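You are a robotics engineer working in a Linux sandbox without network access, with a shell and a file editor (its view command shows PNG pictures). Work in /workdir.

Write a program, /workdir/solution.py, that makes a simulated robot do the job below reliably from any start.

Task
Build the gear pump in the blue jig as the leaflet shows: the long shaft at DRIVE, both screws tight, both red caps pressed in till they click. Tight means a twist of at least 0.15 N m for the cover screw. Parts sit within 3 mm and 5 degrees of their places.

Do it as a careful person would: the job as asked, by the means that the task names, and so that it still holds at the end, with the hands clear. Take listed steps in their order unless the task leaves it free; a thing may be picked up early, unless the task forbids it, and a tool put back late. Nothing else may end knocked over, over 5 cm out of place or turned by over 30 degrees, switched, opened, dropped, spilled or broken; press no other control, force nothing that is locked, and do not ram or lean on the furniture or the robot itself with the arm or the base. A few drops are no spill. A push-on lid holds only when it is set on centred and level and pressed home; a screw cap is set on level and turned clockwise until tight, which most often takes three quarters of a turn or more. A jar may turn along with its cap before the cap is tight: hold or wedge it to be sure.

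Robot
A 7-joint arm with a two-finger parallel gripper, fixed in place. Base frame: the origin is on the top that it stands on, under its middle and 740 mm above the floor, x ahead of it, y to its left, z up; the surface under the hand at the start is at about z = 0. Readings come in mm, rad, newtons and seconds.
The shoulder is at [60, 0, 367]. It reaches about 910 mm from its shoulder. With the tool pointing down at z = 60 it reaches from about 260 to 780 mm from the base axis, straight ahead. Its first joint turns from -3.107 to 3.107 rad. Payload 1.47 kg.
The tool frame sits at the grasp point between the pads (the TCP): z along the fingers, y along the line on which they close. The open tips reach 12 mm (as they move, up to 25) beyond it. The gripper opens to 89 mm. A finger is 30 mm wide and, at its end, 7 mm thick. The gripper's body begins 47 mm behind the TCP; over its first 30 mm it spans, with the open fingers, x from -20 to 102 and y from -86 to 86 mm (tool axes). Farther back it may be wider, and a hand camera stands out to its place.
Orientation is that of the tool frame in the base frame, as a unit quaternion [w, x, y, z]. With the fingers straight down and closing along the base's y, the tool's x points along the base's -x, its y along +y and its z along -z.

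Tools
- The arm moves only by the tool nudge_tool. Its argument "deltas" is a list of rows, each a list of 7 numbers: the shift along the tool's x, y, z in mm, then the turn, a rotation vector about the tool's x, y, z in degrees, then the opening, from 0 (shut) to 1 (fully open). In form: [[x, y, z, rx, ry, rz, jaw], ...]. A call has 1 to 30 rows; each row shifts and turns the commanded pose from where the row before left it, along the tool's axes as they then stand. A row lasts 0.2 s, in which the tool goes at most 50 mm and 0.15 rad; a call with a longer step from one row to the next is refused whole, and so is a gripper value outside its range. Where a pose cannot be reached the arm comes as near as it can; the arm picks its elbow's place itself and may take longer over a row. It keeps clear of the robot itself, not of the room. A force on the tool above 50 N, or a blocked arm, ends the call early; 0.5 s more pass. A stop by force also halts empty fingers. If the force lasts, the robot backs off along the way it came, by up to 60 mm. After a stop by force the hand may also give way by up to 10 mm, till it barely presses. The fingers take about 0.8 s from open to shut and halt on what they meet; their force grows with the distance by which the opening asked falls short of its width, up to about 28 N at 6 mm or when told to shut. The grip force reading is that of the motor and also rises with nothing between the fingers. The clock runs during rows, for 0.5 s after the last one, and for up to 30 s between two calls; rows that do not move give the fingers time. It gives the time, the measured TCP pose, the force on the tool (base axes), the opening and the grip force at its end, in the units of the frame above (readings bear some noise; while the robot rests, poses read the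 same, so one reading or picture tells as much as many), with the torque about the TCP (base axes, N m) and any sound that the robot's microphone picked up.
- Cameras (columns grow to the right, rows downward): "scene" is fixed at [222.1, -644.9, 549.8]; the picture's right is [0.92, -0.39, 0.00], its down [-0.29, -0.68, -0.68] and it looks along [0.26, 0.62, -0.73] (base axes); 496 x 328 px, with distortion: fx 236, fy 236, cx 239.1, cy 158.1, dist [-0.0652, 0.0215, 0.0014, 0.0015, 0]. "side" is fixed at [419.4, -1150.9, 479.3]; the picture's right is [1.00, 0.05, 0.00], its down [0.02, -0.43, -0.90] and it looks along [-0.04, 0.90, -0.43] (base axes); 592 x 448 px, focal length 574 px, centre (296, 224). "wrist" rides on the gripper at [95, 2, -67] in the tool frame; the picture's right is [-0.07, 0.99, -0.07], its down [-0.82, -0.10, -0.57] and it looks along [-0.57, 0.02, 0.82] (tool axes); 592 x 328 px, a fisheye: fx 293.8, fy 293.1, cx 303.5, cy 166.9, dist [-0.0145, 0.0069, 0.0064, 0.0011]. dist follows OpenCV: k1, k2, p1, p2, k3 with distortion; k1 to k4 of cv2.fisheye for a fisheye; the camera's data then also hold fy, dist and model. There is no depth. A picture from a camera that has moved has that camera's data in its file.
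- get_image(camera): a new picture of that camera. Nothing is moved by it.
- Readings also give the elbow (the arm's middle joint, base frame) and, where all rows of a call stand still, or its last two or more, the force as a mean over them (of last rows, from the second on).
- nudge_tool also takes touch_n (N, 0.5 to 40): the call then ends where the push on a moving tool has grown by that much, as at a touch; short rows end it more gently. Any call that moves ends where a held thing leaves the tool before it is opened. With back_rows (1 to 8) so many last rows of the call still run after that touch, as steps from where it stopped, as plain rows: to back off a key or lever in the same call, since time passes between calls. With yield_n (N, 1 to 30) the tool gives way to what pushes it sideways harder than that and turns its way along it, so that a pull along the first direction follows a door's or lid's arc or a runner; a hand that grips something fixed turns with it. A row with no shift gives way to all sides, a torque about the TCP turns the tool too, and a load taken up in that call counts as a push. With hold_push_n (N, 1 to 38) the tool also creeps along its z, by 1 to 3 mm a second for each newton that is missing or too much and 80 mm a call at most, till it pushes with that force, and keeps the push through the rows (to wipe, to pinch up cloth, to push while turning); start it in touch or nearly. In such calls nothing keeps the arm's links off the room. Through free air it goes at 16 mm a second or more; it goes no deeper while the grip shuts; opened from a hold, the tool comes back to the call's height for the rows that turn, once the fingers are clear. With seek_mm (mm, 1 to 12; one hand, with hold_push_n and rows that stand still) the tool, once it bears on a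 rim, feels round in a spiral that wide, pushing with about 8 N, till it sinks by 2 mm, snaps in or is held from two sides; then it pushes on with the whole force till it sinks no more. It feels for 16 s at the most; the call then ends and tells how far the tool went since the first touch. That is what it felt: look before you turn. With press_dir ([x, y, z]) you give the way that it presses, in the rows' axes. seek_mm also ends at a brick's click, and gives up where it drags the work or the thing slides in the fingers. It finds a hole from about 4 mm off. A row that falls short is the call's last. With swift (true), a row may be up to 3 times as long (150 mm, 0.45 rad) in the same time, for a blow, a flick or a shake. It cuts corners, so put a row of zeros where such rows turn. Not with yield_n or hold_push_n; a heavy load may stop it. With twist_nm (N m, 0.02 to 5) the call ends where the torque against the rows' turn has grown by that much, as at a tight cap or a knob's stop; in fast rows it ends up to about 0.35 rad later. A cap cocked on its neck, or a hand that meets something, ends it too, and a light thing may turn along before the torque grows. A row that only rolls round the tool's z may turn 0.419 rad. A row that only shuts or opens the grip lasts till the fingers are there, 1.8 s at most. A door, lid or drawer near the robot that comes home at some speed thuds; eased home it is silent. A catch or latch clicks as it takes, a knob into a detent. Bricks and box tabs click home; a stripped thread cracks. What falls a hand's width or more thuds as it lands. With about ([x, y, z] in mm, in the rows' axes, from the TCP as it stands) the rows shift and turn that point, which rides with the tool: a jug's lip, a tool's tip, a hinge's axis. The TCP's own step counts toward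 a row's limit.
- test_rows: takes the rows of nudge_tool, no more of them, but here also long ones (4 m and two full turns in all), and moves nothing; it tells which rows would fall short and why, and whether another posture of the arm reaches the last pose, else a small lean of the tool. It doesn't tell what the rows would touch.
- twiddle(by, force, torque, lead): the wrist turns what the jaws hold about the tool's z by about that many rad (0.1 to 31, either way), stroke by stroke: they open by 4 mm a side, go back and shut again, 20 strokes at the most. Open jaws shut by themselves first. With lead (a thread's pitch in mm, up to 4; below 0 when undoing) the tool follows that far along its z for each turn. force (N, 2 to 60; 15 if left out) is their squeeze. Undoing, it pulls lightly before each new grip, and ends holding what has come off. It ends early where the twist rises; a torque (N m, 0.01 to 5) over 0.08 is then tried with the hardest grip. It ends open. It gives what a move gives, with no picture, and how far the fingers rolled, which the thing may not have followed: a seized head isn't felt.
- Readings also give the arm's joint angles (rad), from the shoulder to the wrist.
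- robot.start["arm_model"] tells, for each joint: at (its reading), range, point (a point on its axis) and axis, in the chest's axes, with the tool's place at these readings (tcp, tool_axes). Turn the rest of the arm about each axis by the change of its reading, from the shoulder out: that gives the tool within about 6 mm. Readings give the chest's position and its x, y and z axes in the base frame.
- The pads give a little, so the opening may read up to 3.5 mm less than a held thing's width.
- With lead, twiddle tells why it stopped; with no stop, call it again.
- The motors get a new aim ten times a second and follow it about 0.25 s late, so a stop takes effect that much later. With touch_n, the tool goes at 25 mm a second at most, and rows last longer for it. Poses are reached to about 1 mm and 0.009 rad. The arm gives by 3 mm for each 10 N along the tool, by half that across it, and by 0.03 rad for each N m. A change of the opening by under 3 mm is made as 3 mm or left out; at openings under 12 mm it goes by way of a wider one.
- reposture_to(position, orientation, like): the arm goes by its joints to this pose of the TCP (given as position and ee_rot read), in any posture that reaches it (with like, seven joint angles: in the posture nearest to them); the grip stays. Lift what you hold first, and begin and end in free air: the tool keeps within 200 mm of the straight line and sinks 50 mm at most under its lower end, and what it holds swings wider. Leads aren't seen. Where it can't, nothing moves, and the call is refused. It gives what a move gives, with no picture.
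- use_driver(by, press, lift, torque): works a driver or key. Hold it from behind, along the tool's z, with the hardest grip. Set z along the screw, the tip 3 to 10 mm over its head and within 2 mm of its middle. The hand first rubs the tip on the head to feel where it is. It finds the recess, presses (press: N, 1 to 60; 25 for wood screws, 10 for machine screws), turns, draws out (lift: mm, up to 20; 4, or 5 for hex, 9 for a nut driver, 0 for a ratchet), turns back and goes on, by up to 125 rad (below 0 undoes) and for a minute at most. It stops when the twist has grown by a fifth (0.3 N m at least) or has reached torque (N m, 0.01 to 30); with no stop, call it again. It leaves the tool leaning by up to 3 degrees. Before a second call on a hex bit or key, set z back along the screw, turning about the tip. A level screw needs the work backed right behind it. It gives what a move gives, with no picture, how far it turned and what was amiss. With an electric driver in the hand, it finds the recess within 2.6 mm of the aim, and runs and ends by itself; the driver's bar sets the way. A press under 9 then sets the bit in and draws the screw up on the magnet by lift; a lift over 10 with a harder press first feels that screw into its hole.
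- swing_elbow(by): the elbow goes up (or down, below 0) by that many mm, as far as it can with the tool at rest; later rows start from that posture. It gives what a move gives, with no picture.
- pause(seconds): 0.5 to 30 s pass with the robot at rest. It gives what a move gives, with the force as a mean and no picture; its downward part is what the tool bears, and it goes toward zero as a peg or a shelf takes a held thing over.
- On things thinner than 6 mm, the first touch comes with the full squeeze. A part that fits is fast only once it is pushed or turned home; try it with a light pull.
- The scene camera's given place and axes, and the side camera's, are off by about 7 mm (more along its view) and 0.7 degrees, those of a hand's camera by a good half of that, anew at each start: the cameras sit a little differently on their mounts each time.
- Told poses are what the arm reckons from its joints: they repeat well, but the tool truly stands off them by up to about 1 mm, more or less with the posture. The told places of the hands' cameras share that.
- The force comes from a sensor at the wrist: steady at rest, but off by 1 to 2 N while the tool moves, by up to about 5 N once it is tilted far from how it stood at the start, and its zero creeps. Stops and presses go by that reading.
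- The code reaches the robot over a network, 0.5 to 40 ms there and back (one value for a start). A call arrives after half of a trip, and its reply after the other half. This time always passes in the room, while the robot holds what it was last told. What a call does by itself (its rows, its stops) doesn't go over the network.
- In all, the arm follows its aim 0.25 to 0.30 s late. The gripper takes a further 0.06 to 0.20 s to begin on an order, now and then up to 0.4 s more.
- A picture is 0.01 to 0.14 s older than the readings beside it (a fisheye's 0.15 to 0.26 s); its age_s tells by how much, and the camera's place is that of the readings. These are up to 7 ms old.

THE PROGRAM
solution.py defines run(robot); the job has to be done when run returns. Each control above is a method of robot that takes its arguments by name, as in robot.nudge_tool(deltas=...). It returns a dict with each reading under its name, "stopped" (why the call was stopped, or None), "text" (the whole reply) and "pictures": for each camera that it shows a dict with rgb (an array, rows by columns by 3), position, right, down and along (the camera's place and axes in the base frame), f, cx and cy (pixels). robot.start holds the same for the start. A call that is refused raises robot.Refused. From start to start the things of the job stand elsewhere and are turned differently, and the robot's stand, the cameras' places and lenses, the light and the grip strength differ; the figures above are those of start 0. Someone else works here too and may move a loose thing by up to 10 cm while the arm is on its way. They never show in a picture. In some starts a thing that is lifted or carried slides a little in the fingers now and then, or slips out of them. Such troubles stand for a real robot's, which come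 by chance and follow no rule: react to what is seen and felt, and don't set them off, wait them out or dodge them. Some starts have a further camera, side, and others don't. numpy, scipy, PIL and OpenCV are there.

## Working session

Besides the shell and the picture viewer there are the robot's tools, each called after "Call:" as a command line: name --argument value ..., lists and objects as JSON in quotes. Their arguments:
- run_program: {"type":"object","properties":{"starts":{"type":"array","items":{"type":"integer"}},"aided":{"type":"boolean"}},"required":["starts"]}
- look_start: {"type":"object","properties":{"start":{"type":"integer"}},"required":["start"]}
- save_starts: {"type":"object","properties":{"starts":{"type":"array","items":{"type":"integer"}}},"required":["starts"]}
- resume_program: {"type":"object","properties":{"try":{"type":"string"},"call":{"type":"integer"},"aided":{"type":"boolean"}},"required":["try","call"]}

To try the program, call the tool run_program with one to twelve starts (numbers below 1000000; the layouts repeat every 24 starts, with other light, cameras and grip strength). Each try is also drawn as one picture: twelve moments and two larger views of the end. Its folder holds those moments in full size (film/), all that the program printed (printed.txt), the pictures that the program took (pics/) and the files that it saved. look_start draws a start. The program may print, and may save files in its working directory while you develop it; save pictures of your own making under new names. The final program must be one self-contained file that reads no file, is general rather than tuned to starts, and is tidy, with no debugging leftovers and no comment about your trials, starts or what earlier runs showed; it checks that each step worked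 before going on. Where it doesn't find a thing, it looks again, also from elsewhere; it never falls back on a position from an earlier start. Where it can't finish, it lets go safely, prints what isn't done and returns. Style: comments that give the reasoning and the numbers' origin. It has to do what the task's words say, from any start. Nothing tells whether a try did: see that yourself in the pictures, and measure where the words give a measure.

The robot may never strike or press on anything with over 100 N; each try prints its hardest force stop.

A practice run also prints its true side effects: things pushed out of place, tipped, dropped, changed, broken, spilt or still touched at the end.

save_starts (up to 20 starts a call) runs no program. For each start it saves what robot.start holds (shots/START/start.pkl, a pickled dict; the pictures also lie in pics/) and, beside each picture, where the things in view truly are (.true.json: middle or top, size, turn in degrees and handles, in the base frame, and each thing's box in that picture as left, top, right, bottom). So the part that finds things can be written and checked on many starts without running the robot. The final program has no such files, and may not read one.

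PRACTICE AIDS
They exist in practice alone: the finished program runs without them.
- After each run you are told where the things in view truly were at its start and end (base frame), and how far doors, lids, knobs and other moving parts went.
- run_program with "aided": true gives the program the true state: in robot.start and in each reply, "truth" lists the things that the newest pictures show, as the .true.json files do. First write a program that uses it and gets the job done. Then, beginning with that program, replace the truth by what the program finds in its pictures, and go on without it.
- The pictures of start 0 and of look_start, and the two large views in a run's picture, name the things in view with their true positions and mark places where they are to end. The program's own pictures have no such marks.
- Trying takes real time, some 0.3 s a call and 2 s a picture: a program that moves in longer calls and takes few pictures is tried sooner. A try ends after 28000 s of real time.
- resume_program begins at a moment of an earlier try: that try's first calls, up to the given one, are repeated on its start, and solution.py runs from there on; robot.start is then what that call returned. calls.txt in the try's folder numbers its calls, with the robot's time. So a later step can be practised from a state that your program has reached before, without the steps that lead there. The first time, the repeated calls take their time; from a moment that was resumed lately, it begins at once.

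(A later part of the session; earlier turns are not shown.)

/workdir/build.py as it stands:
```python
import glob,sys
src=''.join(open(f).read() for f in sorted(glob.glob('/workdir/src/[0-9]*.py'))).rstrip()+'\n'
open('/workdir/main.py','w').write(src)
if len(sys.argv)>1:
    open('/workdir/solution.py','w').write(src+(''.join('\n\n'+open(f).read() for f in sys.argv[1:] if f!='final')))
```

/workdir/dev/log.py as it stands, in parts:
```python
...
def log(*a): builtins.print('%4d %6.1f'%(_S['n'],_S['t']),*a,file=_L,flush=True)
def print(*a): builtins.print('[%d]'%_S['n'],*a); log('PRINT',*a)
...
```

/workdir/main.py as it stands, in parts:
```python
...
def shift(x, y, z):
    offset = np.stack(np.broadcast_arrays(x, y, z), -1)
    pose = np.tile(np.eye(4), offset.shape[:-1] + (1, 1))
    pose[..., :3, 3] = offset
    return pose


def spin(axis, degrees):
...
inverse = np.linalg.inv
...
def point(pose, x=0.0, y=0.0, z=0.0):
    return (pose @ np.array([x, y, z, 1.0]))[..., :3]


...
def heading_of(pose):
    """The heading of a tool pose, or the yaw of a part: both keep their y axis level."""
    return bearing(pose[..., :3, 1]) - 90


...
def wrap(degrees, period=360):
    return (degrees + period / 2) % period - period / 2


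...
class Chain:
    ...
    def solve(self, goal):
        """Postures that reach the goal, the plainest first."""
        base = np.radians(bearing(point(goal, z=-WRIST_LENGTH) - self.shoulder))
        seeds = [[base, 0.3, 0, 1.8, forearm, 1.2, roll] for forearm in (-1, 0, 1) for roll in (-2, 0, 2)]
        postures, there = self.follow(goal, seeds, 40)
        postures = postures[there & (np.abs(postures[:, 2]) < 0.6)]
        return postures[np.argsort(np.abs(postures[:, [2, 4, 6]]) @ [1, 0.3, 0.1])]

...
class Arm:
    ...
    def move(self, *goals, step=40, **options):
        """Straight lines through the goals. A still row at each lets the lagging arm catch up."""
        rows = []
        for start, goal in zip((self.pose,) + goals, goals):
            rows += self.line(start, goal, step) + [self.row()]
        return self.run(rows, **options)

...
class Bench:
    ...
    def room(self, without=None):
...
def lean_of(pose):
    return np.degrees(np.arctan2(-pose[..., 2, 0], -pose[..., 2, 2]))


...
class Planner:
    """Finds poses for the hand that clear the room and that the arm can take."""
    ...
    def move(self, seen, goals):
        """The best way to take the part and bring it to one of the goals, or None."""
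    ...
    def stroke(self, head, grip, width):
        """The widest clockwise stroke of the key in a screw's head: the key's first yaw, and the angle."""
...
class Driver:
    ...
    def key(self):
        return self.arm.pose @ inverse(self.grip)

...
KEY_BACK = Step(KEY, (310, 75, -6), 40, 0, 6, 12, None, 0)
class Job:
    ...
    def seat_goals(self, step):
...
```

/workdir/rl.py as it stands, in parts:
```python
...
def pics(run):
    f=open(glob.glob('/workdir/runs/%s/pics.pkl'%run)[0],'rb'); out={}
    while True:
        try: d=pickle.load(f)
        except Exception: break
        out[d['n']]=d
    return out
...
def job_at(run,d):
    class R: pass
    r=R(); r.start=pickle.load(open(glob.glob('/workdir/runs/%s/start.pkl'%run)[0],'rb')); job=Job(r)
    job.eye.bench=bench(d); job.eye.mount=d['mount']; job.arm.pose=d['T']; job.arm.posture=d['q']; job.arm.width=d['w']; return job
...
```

View /workdir/v/a.png

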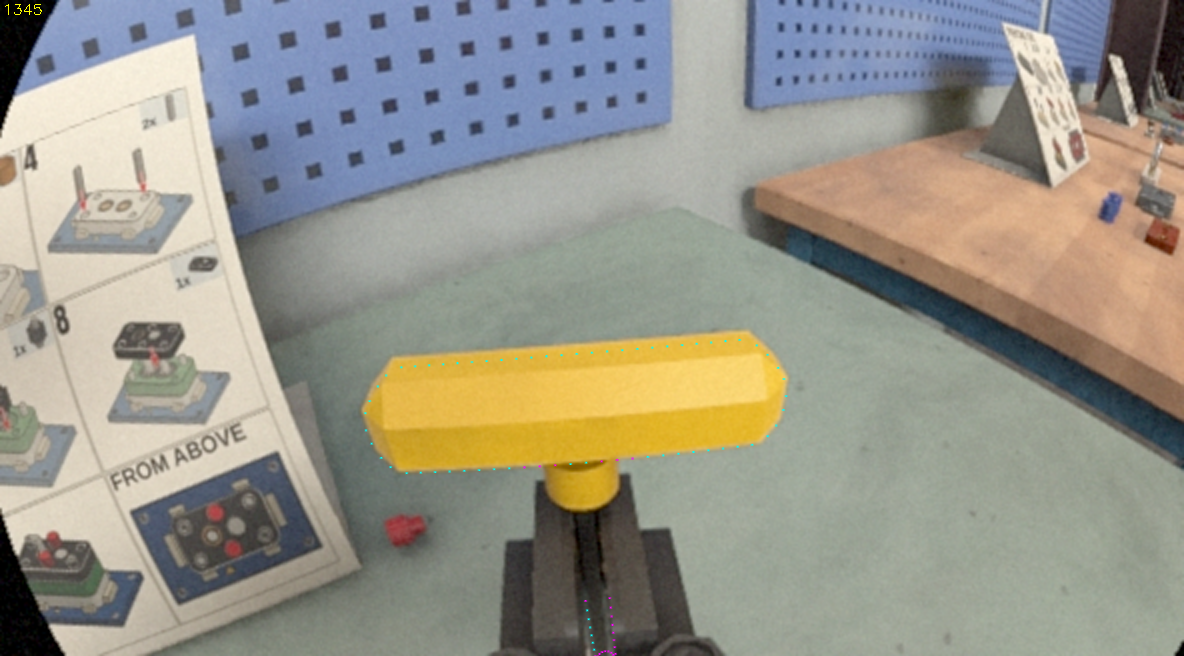

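```bash
cd /workdir && python3 build.py dev/log.py
```

```text
(no output)
```

Call:
run_program --starts '[81,82,83,84,85,86,87,88,89,90]'

```text
start 81: the program ran to its end; ended at 1852 s after 1136 calls; force stops 2, the hardest at 61 N; side effects: none; picture: runs/055_start81/film.png
truly, at the start (base frame, mm): pump end plate middle [449.0, -181.0, 7.0], turned -31.0 degrees; pump housing middle [257.0, -169.0, 7.0], turned -71.0 degrees; drive gear middle [393.0, -426.0, 32.0], turned 165.0 degrees; idler gear middle [599.0, -584.0, 14.0], turned -85.0 degrees; pump cover middle [300.0, -345.0, 7.0], turned -71.0 degrees; bearing bush middle [415.0, -501.0, 5.0], turned 152.0 degrees; pump dowel middle [541.0, -407.0, 23.0], turned -40.0 degrees; bearing bush middle [290.0, -253.0, 5.0], turned 149.0 degrees; pump dowel middle [574.0, -435.0, 23.0], turned -40.0 degrees; cover screw middle [570.0, -485.0, 3.0], turned -94.0 degrees; cover screw middle [667.0, -526.0, 3.0], turned -48.0 degrees; port cap middle [536.0, -356.0, 6.0], turned 23.0 degrees; port cap middle [626.0, -361.0, 16.0], turned -40.0 degrees; leaflet middle [574.0, 0.0, 130.0], turned -33.0 degrees
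truly, at the end (base frame, mm): pump end plate middle [431.0, -290.0, 17.0], turned -40.0 degrees; pump housing middle [430.0, -290.0, 35.0], turned -40.0 degrees; drive gear middle [421.0, -282.0, 48.0], turned -157.0 degrees; idler gear middle [440.0, -298.0, 35.0], turned -48.0 degrees; pump cover middle [430.0, -290.0, 53.0], turned -40.0 degrees; bearing bush middle [440.0, -298.0, 19.0], turned 169.0 degrees; pump dowel middle [395.0, -281.0, 33.0], turned -44.0 degrees; bearing bush middle [421.0, -282.0, 19.0], turned 155.0 degrees; pump dowel middle [466.0, -299.0, 33.0], turned -38.0 degrees; cover screw middle [446.0, -324.0, 44.0], turned -161.0 degrees; cover screw middle [416.0, -257.0, 49.0], turned 39.0 degrees; port cap middle [536.0, -356.0, 6.0], turned 23.0 degrees; port cap middle [626.0, -361.0, 16.0], turned -40.0 degrees; yellow hex key middle [683.0, -406.0, 43.0], turned -37.0 degrees
[892] tightening the screws: the key has slid in the fingers and is taken anew
[1134] Stopped: no hex key was found. Not done: screw, cap, cap.

start 82: the program ran to its end; ended at 1447 s after 965 calls; force stops 0; side effects: none; picture: runs/055_start82/film.png
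truly, at the start (base frame, mm): pump end plate middle [220.0, -191.0, 2.0], turned -30.0 degrees; pump housing middle [224.0, -392.0, 2.0], turned -124.0 degrees; drive gear middle [360.0, -495.0, 33.0], turned -50.0 degrees; idler gear middle [322.0, -553.0, 14.0], turned 137.0 degrees; pump cover middle [446.0, -230.0, 2.0], turned -47.0 degrees; bearing bush middle [365.0, -235.0, 0.0], turned -51.0 degrees; pump dowel middle [422.0, -428.0, 18.0], turned -50.0 degrees; bearing bush middle [271.0, -524.0, 0.0], turned 32.0 degrees; pump dowel middle [450.0, -462.0, 18.0], turned -50.0 degrees; cover screw middle [457.0, -617.0, -2.0], turned -129.0 degrees; cover screw middle [577.0, -595.0, -2.0], turned -164.0 degrees; port cap middle [544.0, -299.0, 1.0], turned 164.0 degrees; port cap middle [569.0, -345.0, 1.0], turned 87.0 degrees
truly, at the end (base frame, mm): pump end plate middle [334.0, -294.0, 12.0], turned -50.0 degrees; pump housing middle [334.0, -293.0, 30.0], turned -50.0 degrees; drive gear middle [326.0, -284.0, 43.0], turned -14.0 degrees; idler gear middle [342.0, -303.0, 30.0], turned -178.0 degrees; pump cover middle [334.0, -293.0, 48.0], turned -51.0 degrees; bearing bush middle [326.0, -284.0, 14.0], turned -135.0 degrees; pump dowel middle [301.0, -278.0, 28.0], turned -51.0 degrees; bearing bush middle [342.0, -303.0, 14.0], turned 51.0 degrees; pump dowel middle [367.0, -309.0, 28.0], turned -50.0 degrees; cover screw middle [343.0, -329.0, 39.0], turned 144.0 degrees; cover screw middle [325.0, -258.0, 39.0], turned 82.0 degrees; port cap middle [320.0, -304.0, 57.0], turned -140.0 degrees; port cap middle [347.0, -282.0, 57.0], turned -35.0 degrees; leaflet middle [607.0, -120.0, 125.0], turned -45.0 degrees; yellow hex key middle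 [592.0, -481.0, 55.0], turned -50.0 degrees
[963] The pump is built.

start 83: the program ran to its end; ended at 1389 s after 899 calls; force stops 0; side effects: none; picture: runs/055_start83/film.png
truly, at the start (base frame, mm): pump end plate middle [341.0, -204.0, 3.0], turned -54.0 degrees; pump housing middle [111.0, -291.0, 3.0], turned -44.0 degrees; drive gear middle [230.0, -509.0, 28.0], turned -115.0 degrees; idler gear middle [413.0, -647.0, 15.0], turned 71.0 degrees; pump cover middle [166.0, -377.0, 3.0], turned -117.0 degrees; bearing bush middle [299.0, -444.0, 1.0], turned -14.0 degrees; pump dowel middle [416.0, -462.0, 19.0], turned -44.0 degrees; bearing bush middle [192.0, -457.0, 1.0], turned 102.0 degrees; pump dowel middle [447.0, -492.0, 19.0], turned -44.0 degrees; cover screw middle [417.0, -527.0, -1.0], turned 119.0 degrees; cover screw middle [552.0, -623.0, -1.0], turned -82.0 degrees; port cap middle [445.0, -269.0, 2.0], turned 3.0 degrees; port cap middle [448.0, -326.0, 2.0], turned 71.0 degrees; yellow hex key middle [590.0, -498.0, 56.0], turned -44.0 degrees; leaflet middle [533.0, -117.0, 127.0], turned -42.0 degrees
truly, at the end (base frame, mm): pump end plate middle [314.0, -337.0, 13.0], turned -44.0 degrees; pump housing middle [314.0, -337.0, 31.0], turned -44.0 degrees; drive gear middle [305.0, -328.0, 44.0], turned -68.0 degrees; idler gear middle [323.0, -346.0, 31.0], turned 106.0 degrees; pump cover middle [314.0, -337.0, 49.0], turned -44.0 degrees; bearing bush middle [305.0, -328.0, 15.0], turned 1.0 degrees; pump dowel middle [279.0, -326.0, 29.0], turned -40.0 degrees; bearing bush middle [323.0, -346.0, 15.0], turned 124.0 degrees; pump dowel middle [349.0, -348.0, 29.0], turned -43.0 degrees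; cover screw middle [327.0, -372.0, 40.0], turned -159.0 degrees; cover screw middle [302.0, -303.0, 40.0], turned 24.0 degrees; port cap middle [302.0, -350.0, 58.0], turned 24.0 degrees; port cap middle [326.0, -324.0, 58.0], turned -3.0 degrees; leaflet middle [533.0, -117.0, 127.0], turned -42.0 degrees; yellow hex key middle [590.0, -498.0, 56.0], turned -44.0 degrees
[842] cap: it does not seem to be where it was
[897] The pump is built.

start 84: the program ran to its end; ended at 1477 s after 955 calls; force stops 0; side effects: none; picture: runs/055_start84/film.png
truly, at the start (base frame, mm): pump end plate middle [191.0, -329.0, -1.0], turned 13.0 degrees; pump housing middle [378.0, -149.0, -1.0], turned 167.0 degrees; drive gear middle [342.0, -473.0, 24.0], turned 142.0 degrees; idler gear middle [460.0, -531.0, 17.0], turned -46.0 degrees; pump cover middle [154.0, -158.0, -1.0], turned 141.0 degrees; bearing bush middle [292.0, -436.0, -3.0], turned 20.0 degrees; pump dowel middle [475.0, -418.0, 15.0], turned -46.0 degrees; bearing bush middle [470.0, -233.0, -3.0], turned -54.0 degrees; pump dowel middle [506.0, -449.0, 15.0], turned -46.0 degrees; cover screw middle [584.0, -444.0, -5.0], turned -2.0 degrees; cover screw middle [646.0, -526.0, -5.0], turned -144.0 degrees; port cap middle [517.0, -245.0, -2.0], turned 146.0 degrees; port cap middle [565.0, -381.0, 8.0], turned -46.0 degrees; leaflet middle [571.0, -71.0, 123.0], turned -50.0 degrees; yellow hex key middle [649.0, -460.0, 52.0], turned -46.0 degrees
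truly, at the end (base frame, mm): pump end plate middle [379.0, -289.0, 9.0], turned -46.0 degrees; pump housing middle [379.0, -290.0, 27.0], turned 134.0 degrees; drive gear middle [370.0, -281.0, 40.0], turned 171.0 degrees; idler gear middle [388.0, -299.0, 27.0], turned -30.0 degrees; pump cover middle [379.0, -290.0, 45.0], turned -46.0 degrees; bearing bush middle [387.0, -298.0, 11.0], turned 36.0 degrees; pump dowel middle [345.0, -277.0, 25.0], turned -47.0 degrees; bearing bush middle [370.0, -280.0, 11.0], turned -68.0 degrees; pump dowel middle [413.0, -303.0, 25.0], turned -37.0 degrees; cover screw middle [390.0, -324.0, 36.0], turned -170.0 degrees; cover screw middle [368.0, -254.0, 36.0], turned -85.0 degrees; port cap middle [367.0, -302.0, 54.0], turned -136.0 degrees; port cap middle [392.0, -278.0, 54.0], turned -26.0 degrees; leaflet middle [571.0, -71.0, 123.0], turned -50.0 degrees; yellow hex key middle [649.0, -460.0, 52.0], turned -46.0 degrees
[605] screw: the part slipped out of the fingers
[953] The pump is built.

start 85: the program ran to its end; ended at 2226 s after 1409 calls; force stops 0; side effects: none; picture: runs/055_start85/film.png
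truly, at the start (base frame, mm): pump end plate middle [342.0, 84.0, 3.0], turned 112.0 degrees; pump housing middle [205.0, -173.0, 3.0], turned 98.0 degrees; drive gear middle [382.0, -342.0, 7.0], turned 128.0 degrees; idler gear middle [324.0, -481.0, 10.0], turned -27.0 degrees; pump cover middle [255.0, -350.0, 3.0], turned 136.0 degrees; bearing bush middle [237.0, -264.0, 1.0], turned -159.0 degrees; pump dowel middle [430.0, -364.0, 19.0], turned -45.0 degrees; bearing bush middle [475.0, -354.0, 1.0], turned -106.0 degrees; pump dowel middle [461.0, -395.0, 19.0], turned -45.0 degrees; cover screw middle [462.0, -443.0, -1.0], turned -167.0 degrees; cover screw middle [545.0, -540.0, -1.0], turned 148.0 degrees; port cap middle [461.0, -211.0, 2.0], turned 17.0 degrees; port cap middle [508.0, -222.0, 2.0], turned -159.0 degrees; yellow hex key middle [604.0, -402.0, 56.0], turned -45.0 degrees; leaflet middle [636.0, -97.0, 126.0], turned -50.0 degrees
truly, at the end (base frame, mm): pump end plate middle [330.0, -238.0, 13.0], turned 135.0 degrees; pump housing middle [330.0, -238.0, 31.0], turned 135.0 degrees; drive gear middle [321.0, -229.0, 44.0], turned -149.0 degrees; idler gear middle [339.0, -246.0, 31.0], turned 76.0 degrees; pump cover middle [330.0, -237.0, 49.0], turned -45.0 degrees; bearing bush middle [321.0, -229.0, 15.0], turned -145.0 degrees; pump dowel middle [295.0, -225.0, 29.0], turned -44.0 degrees; bearing bush middle [339.0, -247.0, 15.0], turned 174.0 degrees; pump dowel middle [365.0, -250.0, 29.0], turned -25.0 degrees; cover screw middle [342.0, -272.0, 40.0], turned -138.0 degrees; cover screw middle [319.0, -203.0, 40.0], turned 102.0 degrees; port cap middle [317.0, -250.0, 58.0], turned -126.0 degrees; port cap middle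 [342.0, -225.0, 58.0], turned -15.0 degrees; leaflet middle [636.0, -97.0, 126.0], turned -50.0 degrees; yellow hex key middle [603.0, -403.0, 56.0], turned -45.0 degrees
[413] drive gear: it does not seem to be where it was
[915] tightening the screws: the key has slid in the fingers and is taken anew
[1118] tightening the screws: the key has slid in the fingers and is taken anew
[1407] The pump is built.

start 86: the program ran to its end; ended at 1494 s after 967 calls; force stops 0; side effects: none; picture: runs/055_start86/film.png
truly, at the start (base frame, mm): pump end plate middle [200.0, -214.0, 1.0], turned -129.0 degrees; pump housing middle [212.0, -371.0, 1.0], turned 142.0 degrees; drive gear middle [375.0, -542.0, 26.0], turned 116.0 degrees; idler gear middle [363.0, -681.0, 13.0], turned 129.0 degrees; pump cover middle [61.0, -288.0, 0.0], turned 131.0 degrees; bearing bush middle [300.0, -472.0, -1.0], turned 178.0 degrees; pump dowel middle [392.0, -486.0, 17.0], turned -51.0 degrees; bearing bush middle [420.0, -302.0, -1.0], turned 102.0 degrees; pump dowel middle [419.0, -520.0, 17.0], turned -51.0 degrees; cover screw middle [419.0, -578.0, -3.0], turned -174.0 degrees; cover screw middle [564.0, -649.0, -3.0], turned -4.0 degrees; port cap middle [479.0, -379.0, 0.0], turned -162.0 degrees; port cap middle [435.0, -470.0, 0.0], turned 49.0 degrees
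truly, at the end (base frame, mm): pump end plate middle [307.0, -349.0, 11.0], turned -52.0 degrees; pump housing middle [307.0, -349.0, 29.0], turned 129.0 degrees; drive gear middle [299.0, -339.0, 42.0], turned 151.0 degrees; idler gear middle [315.0, -359.0, 29.0], turned 157.0 degrees; pump cover middle [307.0, -349.0, 46.0], turned -52.0 degrees; bearing bush middle [315.0, -359.0, 13.0], turned -175.0 degrees; pump dowel middle [274.0, -333.0, 27.0], turned -52.0 degrees; bearing bush middle [299.0, -339.0, 13.0], turned 79.0 degrees; pump dowel middle [340.0, -365.0, 27.0], turned -42.0 degrees; cover screw middle [315.0, -385.0, 38.0], turned -155.0 degrees; cover screw middle [299.0, -313.0, 38.0], turned 80.0 degrees; port cap middle [293.0, -359.0, 56.0], turned -139.0 degrees; port cap middle [320.0, -338.0, 56.0], turned -14.0 degrees; leaflet middle [551.0, -167.0, 124.0], turned -34.0 degrees; yellow hex key middle [561.0, -544.0, 54.0], turned -51.0 degrees
[965] The pump is built.

start 87: the program ran to its end; ended at 1464 s after 956 calls; force stops 0; side effects: none; picture: runs/055_start87/film.png
truly, at the start (base frame, mm): pump end plate middle [259.0, -130.0, 1.0], turned 86.0 degrees; pump housing middle [185.0, -270.0, 1.0], turned -30.0 degrees; drive gear middle [248.0, -490.0, 26.0], turned -99.0 degrees; idler gear middle [356.0, -589.0, 13.0], turned -166.0 degrees; pump cover middle [402.0, -271.0, 1.0], turned 149.0 degrees; bearing bush middle [211.0, -431.0, -1.0], turned 68.0 degrees; pump dowel middle [419.0, -441.0, 17.0], turned -42.0 degrees; bearing bush middle [250.0, -349.0, -1.0], turned -73.0 degrees; pump dowel middle [452.0, -470.0, 17.0], turned -42.0 degrees; cover screw middle [425.0, -618.0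, -3.0], turned 180.0 degrees; cover screw middle [593.0, -610.0, -3.0], turned 0.0 degrees; port cap middle [419.0, -364.0, 0.0], turned -49.0 degrees; port cap middle [295.0, -424.0, 0.0], turned -40.0 degrees; leaflet middle [554.0, -94.0, 125.0], turned -55.0 degrees; yellow hex key middle [595.0, -471.0, 54.0], turned -42.0 degrees
truly, at the end (base frame, mm): pump end plate middle [314.0, -319.0, 11.0], turned 138.0 degrees; pump housing middle [314.0, -319.0, 29.0], turned -42.0 degrees; drive gear middle [305.0, -311.0, 42.0], turned -47.0 degrees; idler gear middle [323.0, -328.0, 29.0], turned -129.0 degrees; pump cover middle [314.0, -319.0, 47.0], turned -42.0 degrees; bearing bush middle [323.0, -327.0, 13.0], turned 82.0 degrees; pump dowel middle [279.0, -309.0, 28.0], turned -48.0 degrees; bearing bush middle [305.0, -311.0, 13.0], turned 4.0 degrees; pump dowel middle [349.0, -330.0, 27.0], turned -39.0 degrees; cover screw middle [328.0, -353.0, 38.0], turned -126.0 degrees; cover screw middle [301.0, -285.0, 38.0], turned 68.0 degrees; port cap middle [325.0, -306.0, 57.0], turned -71.0 degrees; port cap middle [302.0, -332.0, 56.0], turned -141.0 degrees; leaflet middle [554.0, -94.0, 125.0], turned -55.0 degrees; yellow hex key middle [595.0, -472.0, 54.0], turned -42.0 degrees
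[954] The pump is built.

start 88: the program ran to its end; ended at 1658 s after 1086 calls; force stops 0; side effects: none; picture: runs/055_start88/film.png
truly, at the start (base frame, mm): pump end plate middle [181.0, -130.0, 3.0], turned 151.0 degrees; pump housing middle [195.0, -326.0, 3.0], turned -36.0 degrees; drive gear middle [348.0, -554.0, 6.0], turned 138.0 degrees; idler gear middle [465.0, -519.0, 21.0], turned -40.0 degrees; pump cover middle [275.0, -399.0, 3.0], turned 71.0 degrees; bearing bush middle [313.0, -205.0, 1.0], turned -148.0 degrees; pump dowel middle [468.0, -404.0, 19.0], turned -40.0 degrees; bearing bush middle [306.0, -141.0, 1.0], turned 9.0 degrees; pump dowel middle [502.0, -432.0, 19.0], turned -40.0 degrees; cover screw middle [553.0, -423.0, -1.0], turned 44.0 degrees; cover screw middle [572.0, -567.0, -1.0], turned -74.0 degrees; port cap middle [559.0, -249.0, 2.0], turned 61.0 degrees; port cap middle [614.0, -287.0, 2.0], turned 137.0 degrees
truly, at the end (base frame, mm): pump end plate middle [359.0, -287.0, 13.0], turned 140.0 degrees; pump housing middle [359.0, -287.0, 31.0], turned -40.0 degrees; drive gear middle [349.0, -279.0, 44.0], turned 6.0 degrees; idler gear middle [368.0, -295.0, 31.0], turned -33.0 degrees; pump cover middle [358.0, -287.0, 49.0], turned -40.0 degrees; bearing bush middle [349.0, -279.0, 15.0], turned -157.0 degrees; pump dowel middle [323.0, -278.0, 29.0], turned -43.0 degrees; bearing bush middle [368.0, -295.0, 15.0], turned -9.0 degrees; pump dowel middle [394.0, -296.0, 29.0], turned -30.0 degrees; cover screw middle [344.0, -254.0, 40.0], turned -156.0 degrees; cover screw middle [374.0, -321.0, 40.0], turned 163.0 degrees; port cap middle [347.0, -300.0, 58.0], turned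 -134.0 degrees; port cap middle [370.0, -273.0, 58.0], turned -2.0 degrees; leaflet middle [631.0, -100.0, 127.0], turned -35.0 degrees; yellow hex key middle [645.0, -428.0, 56.0], turned -40.0 degrees
[516] screw: the part slipped out of the fingers
[814] tightening the screws: the key has slid in the fingers and is taken anew
[1084] The pump is built.

start 89: the program ran to its end; ended at 2634 s after 1717 calls; force stops 0; side effects: none; picture: runs/055_start89/film.png
truly, at the start (base frame, mm): pump end plate middle [359.0, -396.0, 2.0], turned -75.0 degrees; pump housing middle [434.0, -157.0, 2.0], turned -46.0 degrees; drive gear middle [455.0, -533.0, 26.0], turned -38.0 degrees; idler gear middle [558.0, -617.0, 13.0], turned 94.0 degrees; pump cover middle [591.0, -248.0, 1.0], turned 159.0 degrees; bearing bush middle [447.0, -363.0, 0.0], turned 8.0 degrees; pump dowel middle [576.0, -403.0, 18.0], turned -39.0 degrees; bearing bush middle [204.0, -134.0, 0.0], turned -9.0 degrees; pump dowel middle [610.0, -431.0, 18.0], turned -39.0 degrees; cover screw middle [594.0, -491.0, -2.0], turned 19.0 degrees; cover screw middle [479.0, -495.0, -2.0], turned -159.0 degrees; port cap middle [470.0, -428.0, 1.0], turned -124.0 degrees; port cap middle [660.0, -356.0, 11.0], turned -39.0 degrees; leaflet middle [602.0, 8.0, 125.0], turned -42.0 degrees; yellow hex key middle [753.0, -424.0, 55.0], turned -39.0 degrees
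truly, at the end (base frame, mm): pump end plate middle [464.0, -288.0, 12.0], turned -39.0 degrees; pump housing middle [464.0, -287.0, 30.0], turned -39.0 degrees; drive gear middle [455.0, -280.0, 42.0], turned 10.0 degrees; idler gear middle [474.0, -295.0, 29.0], turned 109.0 degrees; pump cover middle [465.0, -288.0, 47.0], turned -38.0 degrees; bearing bush middle [454.0, -280.0, 14.0], turned 16.0 degrees; pump dowel middle [429.0, -279.0, 28.0], turned -52.0 degrees; bearing bush middle [474.0, -295.0, 14.0], turned 20.0 degrees; pump dowel middle [500.0, -296.0, 28.0], turned -29.0 degrees; cover screw middle [449.0, -254.0, 38.0], turned -159.0 degrees; cover screw middle [480.0, -321.0, 39.0], turned -84.0 degrees; port cap middle [454.0, -301.0, 57.0], turned -111.0 degrees; port cap middle [476.0, -274.0, 57.0], turned -20.0 degrees; leaflet middle [602.0, 8.0, 125.0], turned -42.0 degrees; yellow hex key middle [753.0, -424.0, 55.0], turned -39.0 degrees
[569] screw: the part slipped out of the fingers
[674] tightening the screws: the key has slid in the fingers and is taken anew
[1498] tightening the screws: the key does not find its hole
[1715] The pump is built.

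start 90: the program ran to its end; ended at 1615 s after 1043 calls; force stops 0; side effects: none; picture: runs/055_start90/film.png
truly, at the start (base frame, mm): pump end plate middle [450.0, -152.0, 3.0], turned -63.0 degrees; pump housing middle [316.0, -85.0, 3.0], turned -133.0 degrees; drive gear middle [322.0, -397.0, 28.0], turned 37.0 degrees; idler gear middle [387.0, -550.0, 8.0], turned -42.0 degrees; pump cover middle [250.0, -323.0, 2.0], turned 132.0 degrees; bearing bush middle [191.0, -110.0, 1.0], turned 139.0 degrees; pump dowel middle [439.0, -395.0, 19.0], turned -48.0 degrees; bearing bush middle [190.0, -239.0, 1.0], turned 17.0 degrees; pump dowel middle [468.0, -428.0, 19.0], turned -48.0 degrees; cover screw middle [417.0, -347.0, -1.0], turned -114.0 degrees; cover screw middle [573.0, -513.0, -1.0], turned 2.0 degrees; port cap middle [501.0, -329.0, 12.0], turned -48.0 degrees; port cap middle [535.0, -434.0, 2.0], turned 58.0 degrees
truly, at the end (base frame, mm): pump end plate middle [349.0, -263.0, 13.0], turned -49.0 degrees; pump housing middle [348.0, -263.0, 31.0], turned 131.0 degrees; drive gear middle [340.0, -253.0, 44.0], turned 76.0 degrees; idler gear middle [356.0, -272.0, 31.0], turned 133.0 degrees; pump cover middle [348.0, -263.0, 48.0], turned -49.0 degrees; bearing bush middle [357.0, -272.0, 15.0], turned 131.0 degrees; pump dowel middle [315.0, -248.0, 29.0], turned -55.0 degrees; bearing bush middle [340.0, -254.0, 15.0], turned 32.0 degrees; pump dowel middle [382.0, -277.0, 29.0], turned -42.0 degrees; cover screw middle [358.0, -298.0, 40.0], turned -136.0 degrees; cover screw middle [339.0, -227.0, 40.0], turned 58.0 degrees; port cap middle [361.0, -251.0, 58.0], turned -13.0 degrees; port cap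 middle [335.0, -274.0, 58.0], turned -127.0 degrees; leaflet middle [644.0, -103.0, 126.0], turned -41.0 degrees; yellow hex key middle [611.0, -446.0, 56.0], turned -48.0 degrees
[176] bush: it does not seem to be where it was
[202] bush: the part slipped out of the fingers
[1041] The pump is built.
```

```bash
cd /workdir; cp solution.py v/solution_055.py; for r in runs/055_*; do echo -n "$(basename $r): "; grep -E "FELT|STOWED|slipped out" $r/log.txt | sed -E 's/.*FELT \[ *[-0-9.]+ +([-0-9.]+) +([-0-9.]+) *\]/\1,\2/; s/.*STOWED.*/|/; s/.*PRINT (.{4}).*slipped.*/SLIP(\1)/' | tr '\n' ' '; echo; done; W=240 ./lg 055_start81 868 915 | sed 's/tighten_screws\///; s/stopped in row/row/; s/the force on the tool changed.*/touch/' | cut -c1-190
```

```text
055_start81: 0.9,-0.7 -1.1,-1.1 -1.2,-1. -74.2,-0.8 | 
055_start82: -0.5,0.4 -0.5,0.4 | 
055_start83: 0.3,-0. | 
055_start84: SLIP(scre) -3.,-3.3 | 
055_start85: -0.8,-6.3 -0.3,-6.5 -1.,-15.8 0.5,-15.6 | -0.1,-9.1 -0.6,-9.2 -1.5,-17.2 | 0.,-0.3 0.1,-0.2 | 
055_start86: -2.1,-3.8 | 
055_start87: -1.1,-4. -1.7,-7.1 -1.5,-7.1 | 
055_start88: SLIP(scre) -3.7,-6.9 -4.6,-6.8 -8.5,-12.8 -14.1,-15.1 | -1.3,-0.9 -4.3,-5.6 | 
055_start89: SLIP(scre) -0.2,-16.4 | -7.6,-4.5 -8.,-4.3 -7.3,-4.4 -6.7,-4.6 -6.9,-4.3 -6.4,-4.3 -6.3,-4.6 -6.1,-4.6 -6.,-4.4 -5.9,-4.4 -5.4,-4.4 -5.6,-4.4 -5.1,-4.5 -5.3,-4.3 -4.8,-4.5 -9.9,-6.2 -9.9,-6.2 | | 
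055_start90: SLIP(bush) 0.2,-0.1 0.2,0. | 
 868 1288.5 drive/tighten/pull_tight/turn [34.2 -15.9 160.2] F [0.1 0.3 2.9] T 0.04 -0.05 0.33 w 17.6 
 868 1288.5 TURN 6 yaw -107 depth 3.7 twist 0.35 F [0.5 -0.1 3.6] tip [0.3 -0.2] head [33.9 -15.8 59.8] 
 869 1289.5 drive/tighten/lift_off/turn [34.1 -16. 159.4] F [0.6 -0.1 2.1] T -0.08 -0.09 -0.01 w 17.6 
 869 1289.5 TURN -2 yaw -106 depth 4.5 twist 0.01 F [1. -0.5 2.8] tip [0.3 -0.2] head [33.9 -15.8 59.8] 
 870 1290.7 drive/tighten/lift_off [33. -16. 164.1] F [-0.3 0.4 -0.4] T -0.09 -0.08 -0.03 w 17.6 
 871 1291.9 drive/tighten/lift_off/rise [33.5 -15.8 173.4] F [-0.6 0.7 -0.5] T -0.09 -0.10 -0.04 w 17.6 
 872 1293.1 drive/hover/travel/glide [33.2 -16.6 216.9] F [-0.6 0.6 -0.7] T -0.09 -0.09 -0.03 w 17.6 
 873 1295.8 drive/hover/travel/cross [-35.2 15.4 217.2] F [-0.7 0.5 -0.7] T -0.05 -0.11 -0.03 w 17.6 
 874 1296.8 drive/hover/travel [-35.6 15.3 203.] F [-0.8 0.4 -0.5] T -0.06 -0.12 -0.03 w 17.6 
 875 1298.0 drive/tighten/set_down/swing [-35.4 15.1 202.9] F [-0.7 0.4 -0.7] T -0.05 -0.11 -0.03 w 17.6 
 876 1299.7 drive/tighten/set_down/feel [-35.4 15. 177.7] F [-0.6 0.6 -0.7] T -0.06 -0.10 -0.03 w 17.6 
 877 1300.7 drive/tighten/set_down/settle [-34.3 15.4 178.5] F [-0.6 0.5 -0.9] T -0.05 -0.10 -0.02 w 17.6 
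 878 1301.6 drive/tighten/set_down/settle [-35.8 16. 178.1] F [-0.7 0.6 -0.9] T -0.05 -0.09 -0.02 w 17.6 
 879 1303.3 drive/tighten/set_down/feel [-34.9 15.8 169.1] F [-0.9 0.5 0.6] T -0.02 -0.07 -0.03 w 17.6 row 6: touch
 880 1306.1 drive/tighten/turn [-34.7 15.6 169.1] F [-0.2 0.4 2.8] T -0.07 -0.11 -0.04 w 17.6 
 880 1306.1 TURN 60 yaw -60 depth -0.1 twist -0.02 F [0.5 -0.2 3.7] tip [0.3 -0.2] head [-34.1 14.4 64.9] 
 881 1307.2 drive/tighten/lift_off [-35.4 15.8 174.7] F [-0.6 0.4 -0.8] T -0.04 -0.10 -0.04 w 17.6 
 882 1308.2 drive/tighten/lift_off/rise [-35.1 15.9 179.1] F [-0.7 0.4 -0.7] T -0.05 -0.11 -0.04 w 17.6 
 883 1309.2 drive/tighten/search/feel_tip [-34.9 15.6 192.9] F [-0.6 0.4 -0.5] T -0.04 -0.11 -0.05 w 17.6 
 884 1312.3 drive/tighten/search/feel_tip/swing [-32.9 14.9 192.7] F [-0.6 0.7 -0.3] T -0.07 -0.08 0.00 w 17.6 
 885 1313.5 drive/tighten/search/feel_tip [-33.4 -1.8 193.1] F [-0.6 0.6 -0.5] T -0.08 -0.10 -0.01 w 17.6 
 886 1317.0 drive/tighten/search/feel_tip/feel [-32.7 -2.2 155.9] F [-0.4 0.5 0.5] T -0.10 -0.08 0.00 w 17.6 row 15: touch
 887 1318.8 drive/tighten/search/feel_tip [-64.4 -1.7 163.9] F [-0.7 0.5 -0.4] T -0.06 -0.10 -0.01 w 17.6 
 888 1320.5 drive/tighten/search/feel_tip/feel [-63.8 -1.3 151.9] F [0.3 0.6 -1.1] T -0.08 -0.01 -0.03 w 17.6 
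 889 1321.9 drive/tighten/search/feel_tip [-62.6 8.8 146.3] F [7.8 8.8 -6.8] T -0.85 0.48 -0.37 w 17.6 
 890 1322.8 drive/tighten/search/feel_tip [-54.8 21.4 150.2] F [38.4 24.1 -6.3] T -2.06 2.99 -1.62 w 16.5 row 2: the force on the tool passed its limit at 59 N (the readings are from after t
 891 1323.5 drive/tighten/search/feel_tip [-111.5 86.3 93.2] F [-0.1 1.3 -0.9] T -0.16 -0.02 -0.03 w 17.6 row 2: the force on the tool passed its limit at 61 N (the readings are from after t
 892 1329.2 drive/tighten/search/feel_tip [-128.3 -3.1 191.9] F [-0.8 0.5 -0.6] T -0.07 -0.13 0.01 w 17.6 
 892 1329.2 FELT [0.3 -74.2 -0.8]
 892 1329.2 PRINT tightening the screws: the key has slid in the fingers and is taken anew
 893 1332.8 fit/clear_hand/stow_key/hover/travel/cross [311.8 75.3 168.1] F [-0.6 0.6 -0.9] T -0.09 -0.10 0.00 w 17.6 
 894 1333.7 fit/clear_hand/stow_key/hover/travel [311. 75.2 168.1] F [-0.6 0.6 -0.5] T -0.09 -0.10 0.00 w 17.6 
 895 1336.3 fit/clear_hand/stow_key/stow/set_down/swing [237.5 74.5 167.4] F [-0.5 0.5 -0.3] T -0.06 -0.07 -0.01 w 17.6 
 896 1337.6 fit/clear_hand/stow_key/stow/set_down/feel [237.9 75.2 153.5] F [-0.8 0.6 -0.7] T -0.08 -0.13 0.00 w 17.6 
 897 1338.6 fit/clear_hand/stow_key/stow/set_down/settle [237.2 73.8 152.5] F [-0.7 0.6 -0.6] T -0.08 -0.11 0.01 w 17.6 
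 898 1339.5 fit/clear_hand/stow_key/stow/set_down/settle [237.2 73. 153.] F [-1. 0.3 -0.6] T -0.05 -0.13 0.00 w 17.6 
 899 1341.9 fit/clear_hand/stow_key/stow/set_down/feel [238.3 75.9 134.1] F [-0.5 0.6 -0.5] T -0.08 -0.07 0.00 w 17.6 
 900 1347.7 fit/clear_hand/stow_key/stow [306.2 77.3 130.2] F [-7.1 5.4 -0.5] T 0.33 0.45 0.00 w 17.9 
 901 1348.9 fit/clear_hand/stow_key/stow/feel [308.6 76.7 129.] F [-0.9 0.6 -1.1] T -0.08 -0.14 0.01 w 17.9 row 3: touch
 902 1350.1 fit/clear_hand/stow_key/stow/press/ease [305.9 77.3 119.9] F [-0.8 0.5 -0.5] T -0.08 -0.12 0.01 w 17.9 
 903 1351.6 fit/clear_hand/stow_key/stow/press/feel [306.2 76.3 110.5] F [-1.9 1.4 -0.4] T 0.01 -0.02 0.00 w 17.9 row 5: touch
 904 1352.8 fit/clear_hand/stow_key/stow/press/ease [303.8 76.9 102.4] F [-2.7 2.1 1.4] T 0.07 0.08 0.00 w 17.9 
 905 1353.9 fit/clear_hand/stow_key/stow/press/ease [302.6 76.9 97.] F [-7.3 5.5 5.3] T 0.27 0.32 0.00 w 17.9 
 906 1355.1 fit/clear_hand/stow_key/stow/press/ease [302.1 77. 97.1] F [-4.3 2.7 1.] T 0.06 0.13 0.00 w 17.9 
 906 1355.1 STOWED depth 46.7 [-3.3 2.4 1.6]
 907 1356.7 fit/clear_hand/stow_key/let_go/jaws [302.1 77. 96.8] F [-0.8 0.7 0.1] T -0.09 -0.13 -0.01 w 39.5 
 908 1358.2 fit/clear_hand/stow_key/let_go [303.2 77.5 142.3] F [-0.7 0.7 -0.1] T -0.10 -0.11 -0.01 w 39.5 
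 909 1359.5 fit/secure/tamp/hover/travel/glide [303.5 77.6 160.] F [-0.8 0.6 -0.1] T -0.09 -0.14 0.00 w 39.5 
 910 1361.8 fit/secure/tamp/hover/travel/cross [-34.2 14.1 159.4] F [-0.9 0.6 -0.2] T -0.08 -0.14 0.00 w 39.5 
 911 1363.0 fit/secure/tamp/hover/travel [-34.6 14.9 113.7] F [-0.6 0.5 0.] T -0.09 -0.10 -0.01 w 0.0 
 912 1365.7 fit/secure/tamp/feel [-34.3 13.5 89.1] F [-1. 0.7 0.6] T -0.08 -0.14 -0.01 w 0.0 row 11: touch
 913 1366.7 fit/secure/tamp [-33.6 14.5 114.5] F [-0.8 0.5 -0.2] T -0.06 -0.13 0.00 w 0.0 
 913 1366.7 TAMP screw 4.9
 914 1368.1 fit/secure/inspect/look/travel/glide [-34.2 14.7 159.3] F [-0.7 0.6 -0.1] T -0.07 -0.12 -0.01 w 0.0 
 915 1369.9 fit/secure/inspect/look/travel [-46.8 -12.2 176.] F [-0.6 0.6 -0.1] T -0.08 -0.10 -0.02 w 0.0 
```

```bash
cd /workdir && cat > t70.py <<'E'
from rl import *
np.set_printoptions(precision=2,suppress=True)
run='055_start81'; D=pics(run)
k0=max(k for k in D if k<888); k1=min(k for k in D if k>892)
d=D[k0]; job=job_at(run,d); B=job.bench; Ji=inverse(B.jig); arm=job.arm
print(k0,d['q'],k1,D[k1]['q'],arm.chain.low,arm.chain.high)
P=Planner(arm,B.room(B.key)); m=P.move(B.key.seen,job.seat_goals(KEY_BACK)); print('lean',lean_of(m.pose@m.grip))
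head=point(B.jig,-34.1,14.4,64.9); first,angle=P.stroke(head,m.grip,18); print(first,angle)
edge=B.pump@spin('z',180)@shift(46,0,52); middle=first-angle/2; yaw=middle+wrap(heading_of(edge)+90-middle,180)
for y,out,up in [(first,-12,20),(first-60,-12,36),(yaw,-12,36),(yaw,-12,0),(yaw,18,8),(yaw,18,-3.5),(yaw,17,-3.5)]:
    T=shift(*point(edge,out,0,up))@spin('z',y)@m.grip; print(y-first,point(Ji@T),arm.chain.solve(T)[:1])
E
python3 t70.py; sed -n '884,892p' runs/055_start81/calls.txt; ls runs/055_start81/film
```

```text
601 [-0.7   1.    0.    1.06  0.4   0.89 -0.31] 917 [-0.67 -0.02 -0.    2.66  0.24  0.2  -0.37] [-3.05 -2.02 -3.05 -0.05 -3.05 -1.66 -3.05] [3.05 2.06 3.05 3.16 3.05 3.11 3.05]
lean -22.0
195.0 240
0.0 [-36.    -0.95 176.22] [[-0.76  0.33  0.    2.03  0.22  1.12 -2.72]]
-60.0 [-34.98  -0.48 192.22] [[-0.81  0.11 -0.    2.33  0.55  0.79 -2.01]]
-144.6347541666691 [-33.96  -1.6  192.22] [[-0.67 -0.04  0.    2.68 -0.05  0.12  0.07]]
-144.6347541666691 [-33.96  -1.6  156.22] [[-0.69  0.08 -0.01  2.68 -0.14 -0.01  0.14]]
-144.6347541666691 [-63.96  -1.66 164.22] [[-0.69 -0.03  0.    2.79 -0.13 -0.    0.13]]
-144.6347541666691 [-63.96  -1.66 152.72] [[-0.73  0.02  0.    2.78 -0.28 -0.05  0.25]]
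-144.6347541666691 [-62.96  -1.66 152.72] [[-0.72  0.02  0.    2.78 -0.27 -0.05  0.24]]
884 1317.0 s nudge_tool
885 1318.8 s nudge_tool
886 1320.5 s nudge_tool
887 1321.9 s nudge_tool
888 1322.8 s nudge_tool
889 1323.5 s nudge_tool
890 1329.2 s nudge_tool
891 1332.8 s reposture_to
892 1333.7 s nudge_tool
00_0s.png
01_50s.png
02_97s.png
03_189s.png
04_291s.png
05_447s.png
06_618s.png
07_805s.png
08_992s.png
09_1224s.png
10_1511s.png
11_1852s.png
```

```bash
cd /workdir && grep -E " TURN (60|6) |FELT|PRINT|STOWED" runs/055_start89/log.txt | sed -E 's/  +/ /g; s/\[ /[/g; s/ \]/]/g; s/ F \[[^]]*\]//; s/stopped.*/S/; s/twist //; s/TURN //; s/depth /d/; s/yaw //' | awk '$1>700 && $1<1540 {$2=""; print}' | cut -c1-75 | head -90 | paste - - | column -t -s$'\t' | cut -c1-160
```

```text
bash: column: command not found
```

```bash
cd /workdir && cat > tn <<'E'
#!/bin/bash
grep -E " TURN (60|6) |FELT|PRINT|STOWED" runs/$1/log.txt | sed -E 's/  +/ /g; s/\[ /[/g; s/ \]/]/g; s/ F \[[^]]*\]//; s/stopped.*/S/; s/twist [-0-9.]+ //; s/TURN 60 //; s/depth /d/; s/yaw //; s/tip //; s/head //' | awk -v a=$2 -v b=$3 '$1>a && $1<b {$2=""; print}' | cut -c1-60 | paste -d'|' - - -
E
chmod +x tn; ./tn 055_start89 700 1540 | head -42
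```

```text
720  -60 d8.5 [0. 0.] [31.9 -15.7 64.8]|742  FELT [0. -7.6 -4.5]|748  -60 d1.5 [0. -7.6] [31.9 -15.7 64.8]
749  -120 d1.8 [0. -7.6] [31.9 -15.7 64.8]|756  -60 d1.6 [0. -6.4] [31.9 -15.7 64.8]|757  -120 d2.9 [0. -6.4] [31.9 -15.7 64.6]
758  -180 d4.8 [-0. -6.6] [31.7 -15.8 64.4]|759  TURN 6 -186 d4.8 [-0.4 -7.6] [32.7 -15.6 64.4]|760  TURN 6 -192 d4.7 [-0.4 -7.6] [32.7 -15.6 64.3]
761  TURN 6 -198 d4.8 [-0.4 -7.6] [32.7 -15.6 64.3]|762  TURN 6 -204 d4.9 [-0.4 -7.6] [32.7 -15.6 64.3]|763  TURN 6 -210 d4.8 [-0.4 -7.6] [32.7 -15.6 64.3]
764  TURN 6 -216 d4.9 [-0.4 -7.6] [32.7 -15.6 64.3]|765  TURN 6 -222 d4.9 [-0.4 -7.6] [32.7 -15.6 64.2]|791  -60 d4.8 [-0.4 -7.6] [32.7 -15.6 64.2]
792  -120 d4.6 [-0.6 -7.9] [33. -15.8 64.]|793  -180 d4.7 [-0.6 -8.] [33. -15.8 63.8]|794  TURN 6 -186 d4.6 [-0.5 -7.9] [32.8 -15.9 63.7]
795  TURN 6 -192 d4.7 [-0.5 -7.9] [32.8 -15.9 63.7]|796  TURN 6 -198 d4.6 [-0.5 -7.9] [32.8 -15.9 63.7]|797  TURN 6 -204 d4.6 [-0.5 -7.9] [32.8 -15.9 63.7]
798  TURN 6 -210 d4.7 [-0.5 -7.9] [32.8 -15.9 63.6]|799  TURN 6 -216 d4.7 [-0.5 -7.9] [32.8 -15.9 63.6]|800  TURN 6 -222 d4.7 [-0.5 -7.9] [32.8 -15.9 63.6]
826  -60 d3.5 [-0.5 -7.9] [32.8 -15.9 63.5]|827  -120 d4.7 [-0.6 -7.8] [32.7 -16. 63.3]|828  -180 d4.8 [-0.6 -7.8] [32.7 -16. 63.1]
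829  TURN 6 -186 d4.8 [-0.6 -7.8] [32.7 -15.9 63.1]|830  TURN 6 -192 d4.7 [-0.6 -7.8] [32.7 -15.9 63.1]|831  TURN 6 -198 d4.7 [-0.6 -7.8] [32.7 -15.9 63.1]
832  TURN 6 -204 d4.6 [-0.6 -7.8] [32.7 -15.9 63.]|833  TURN 6 -210 d4.6 [-0.6 -7.8] [32.7 -15.9 63.]|834  TURN 6 -216 d4.8 [-0.6 -7.8] [32.7 -15.9 63.]
835  TURN 6 -222 d4.8 [-0.6 -7.8] [32.7 -15.9 63.]|861  -60 d4.8 [-0.6 -7.8] [32.7 -15.9 62.9]|862  -120 d4.8 [-0.5 -7.9] [32.8 -15.9 62.7]
863  -180 d4.9 [-0.5 -7.9] [32.8 -15.9 62.5]|864  TURN 6 -186 d4.7 [-0.4 -7.8] [32.7 -16. 62.5]|865  TURN 6 -192 d4.6 [-0.4 -7.8] [32.7 -16. 62.4]
866  TURN 6 -198 d4.6 [-0.4 -7.8] [32.7 -16. 62.4]|867  TURN 6 -204 d4.5 [-0.4 -7.8] [32.7 -16. 62.4]|868  TURN 6 -210 d4.5 [-0.4 -7.8] [32.7 -16. 62.4]
869  TURN 6 -216 d4.7 [-0.4 -7.8] [32.7 -16. 62.4]|870  TURN 6 -222 d4.7 [-0.4 -7.8] [32.7 -16. 62.3]|894  -60 d4.7 [-0.4 -7.8] [32.7 -16. 62.3]
895  -120 d4.6 [-0.3 -7.8] [32.7 -15.9 62.1]|896  -180 d4.6 [-0.3 -7.8] [32.7 -15.9 61.9]|897  TURN 6 -186 d4.6 [-0.3 -7.7] [32.6 -16. 61.8]
898  TURN 6 -192 d4.6 [-0.3 -7.7] [32.6 -16. 61.8]|899  TURN 6 -198 d4.6 [-0.3 -7.7] [32.6 -16. 61.8]|900  TURN 6 -204 d4.7 [-0.3 -7.7] [32.6 -16. 61.8]
901  TURN 6 -210 d4.7 [-0.3 -7.7] [32.6 -16. 61.8]|902  TURN 6 -216 d4.4 [-0.3 -7.7] [32.6 -16. 61.7]|903  TURN 6 -222 d4.5 [-0.3 -7.7] [32.6 -16. 61.7]
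929  -60 d4.7 [-0.3 -7.7] [32.6 -16. 61.6]|930  -120 d4.6 [-0.3 -7.8] [32.7 -16. 61.4]|931  -180 d4.8 [-0.3 -7.7] [32.7 -16. 61.2]
932  TURN 6 -186 d4.8 [-0.2 -7.7] [32.6 -16. 61.2]|933  TURN 6 -192 d4.6 [-0.2 -7.7] [32.6 -16. 61.2]|934  TURN 6 -198 d4.5 [-0.2 -7.7] [32.6 -16. 61.2]
935  TURN 6 -204 d4.5 [-0.2 -7.7] [32.6 -16. 61.1]|936  TURN 6 -210 d4.6 [-0.2 -7.7] [32.6 -16. 61.1]|937  TURN 6 -216 d4.6 [-0.2 -7.7] [32.6 -16. 61.1]
938  TURN 6 -222 d4.5 [-0.2 -7.7] [32.6 -16. 61.1]|964  -61 d4.9 [-0.2 -7.7] [32.6 -16. 61.]|965  -120 d4.6 [-0.2 -7.7] [32.7 -16. 60.8]
966  -180 d4.7 [-0.2 -7.7] [32.7 -16. 60.6]|967  TURN 6 -186 d4.8 [-0.2 -7.7] [32.6 -16. 60.6]|968  TURN 6 -192 d4.6 [-0.2 -7.7] [32.6 -16. 60.6]
969  TURN 6 -198 d4.6 [-0.2 -7.7] [32.6 -16. 60.5]|970  TURN 6 -204 d4.6 [-0.2 -7.7] [32.6 -16. 60.5]|971  TURN 6 -210 d4.7 [-0.2 -7.7] [32.6 -16. 60.5]
972  TURN 6 -216 d4.5 [-0.2 -7.7] [32.6 -16. 60.5]|973  TURN 6 -222 d4.6 [-0.2 -7.7] [32.6 -16. 60.4]|998  -60 d4.5 [-0.2 -7.7] [32.6 -16. 60.4]
999  -121 d4.5 [-0.2 -7.7] [32.6 -16. 60.2]|1000  -180 d4.4 [-0.2 -7.7] [32.7 -16. 60.]|1001  TURN 6 -186 d4.5 [-0.2 -7.7] [32.6 -16.1 59.9]
1002  TURN 6 -192 d4.5 [-0.2 -7.7] [32.6 -16.1 59.9]|1003  TURN 6 -198 d4.4 [-0.2 -7.7] [32.6 -16.1 59.9]|1033  -60 d2.9 [-0.2 -7.7] [-34.6 15.2 64.7]
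1034  -120 d3.8 [0.4 -7.2] [-34. 15.6 64.5]|1035  -180 d4.6 [-0.4 -7.9] [-33.3 16.3 64.3]|1036  TURN 6 -186 d4.6 [-1.2 -7.4] [-32.7 15.4 64.3]
1037  TURN 6 -192 d4.6 [-1.2 -7.4] [-32.7 15.4 64.2]|1038  TURN 6 -198 d4.6 [-1.2 -7.4] [-32.7 15.4 64.2]|1039  TURN 6 -204 d4.6 [-1.2 -7.4] [-32.7 15.4 64.2]
1040  TURN 6 -210 d4.6 [-1.2 -7.4] [-32.7 15.4 64.2]|1041  TURN 6 -216 d4.6 [-1.2 -7.4] [-32.7 15.4 64.2]|1042  TURN 6 -222 d4.7 [-1.2 -7.4] [-32.7 15.4 64.1]
1068  -61 d-0.1 [-1.2 -7.4] [-32.7 15.4 64.3]|1098  FELT [-1.2 -8. -4.3]|1104  -151 d-21.3 [-1.2 -8.] [-32.7 15.4 64.3]
1122  FELT [-1.2 -7.3 -4.4]|1128  -150 d-43.7 [-1.2 -7.3] [-32.7 15.4 64.3]|1146  FELT [-1.2 -6.7 -4.6]
1153  -150 d-64.5 [-1.2 -6.7] [-32.7 15.4 64.3]|1172  FELT [-1.2 -6.9 -4.3]|1179  -149 d-84.5 [-1.2 -6.9] [-32.7 15.4 64.3]
1198  FELT [-1.2 -6.4 -4.3]|1205  -139 d-82.2 [-1.2 -6.4] [-32.7 15.4 64.3]|1226  FELT [-1.2 -6.3 -4.6]
1233  -139 d-78.5 [-1.2 -6.3] [-32.7 15.4 64.3]|1252  FELT [-1.2 -6.1 -4.6]|1259  -140 d-78.1 [-1.2 -6.1] [-32.7 15.4 64.3]
1278  FELT [-1.2 -6. -4.4]|1285  -139 d-78.5 [-1.2 -6.] [-32.7 15.4 64.3]|1305  FELT [-1.2 -5.9 -4.4]
1312  -139 d-77.1 [-1.2 -5.9] [-32.7 15.4 64.3]|1334  FELT [-1.2 -5.4 -4.4]|1341  -146 d-87.8 [-1.2 -5.4] [-32.7 15.4 64.3]
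1360  FELT [-1.2 -5.6 -4.4]|1367  -139 d-83.9 [-1.2 -5.6] [-32.7 15.4 64.3]|1386  FELT [-1.2 -5.1 -4.5]
1393  -139 d-82.3 [-1.2 -5.1] [-32.7 15.4 64.3]|1412  FELT [-1.2 -5.3 -4.3]|1419  -139 d-81.2 [-1.2 -5.3] [-32.7 15.4 64.3]
1438  FELT [-1.2 -4.8 -4.5]|1445  -139 d-80.0 [-1.2 -4.8] [-32.7 15.4 64.3]|1461  FELT [-1.2 -9.9 -6.2]
1468  -139 d-77.8 [-1.2 -9.9] [-32.7 15.4 64.3]|1487  FELT [-1.2 -9.9 -6.2]|1494  -139 d-77.6 [-1.2 -9.9] [-32.7 15.4 64.3]
1498  PRINT tightening the screws: the key does not find its|1510  STOWED d47.8 [1.6 -1.2 3.9]|
```

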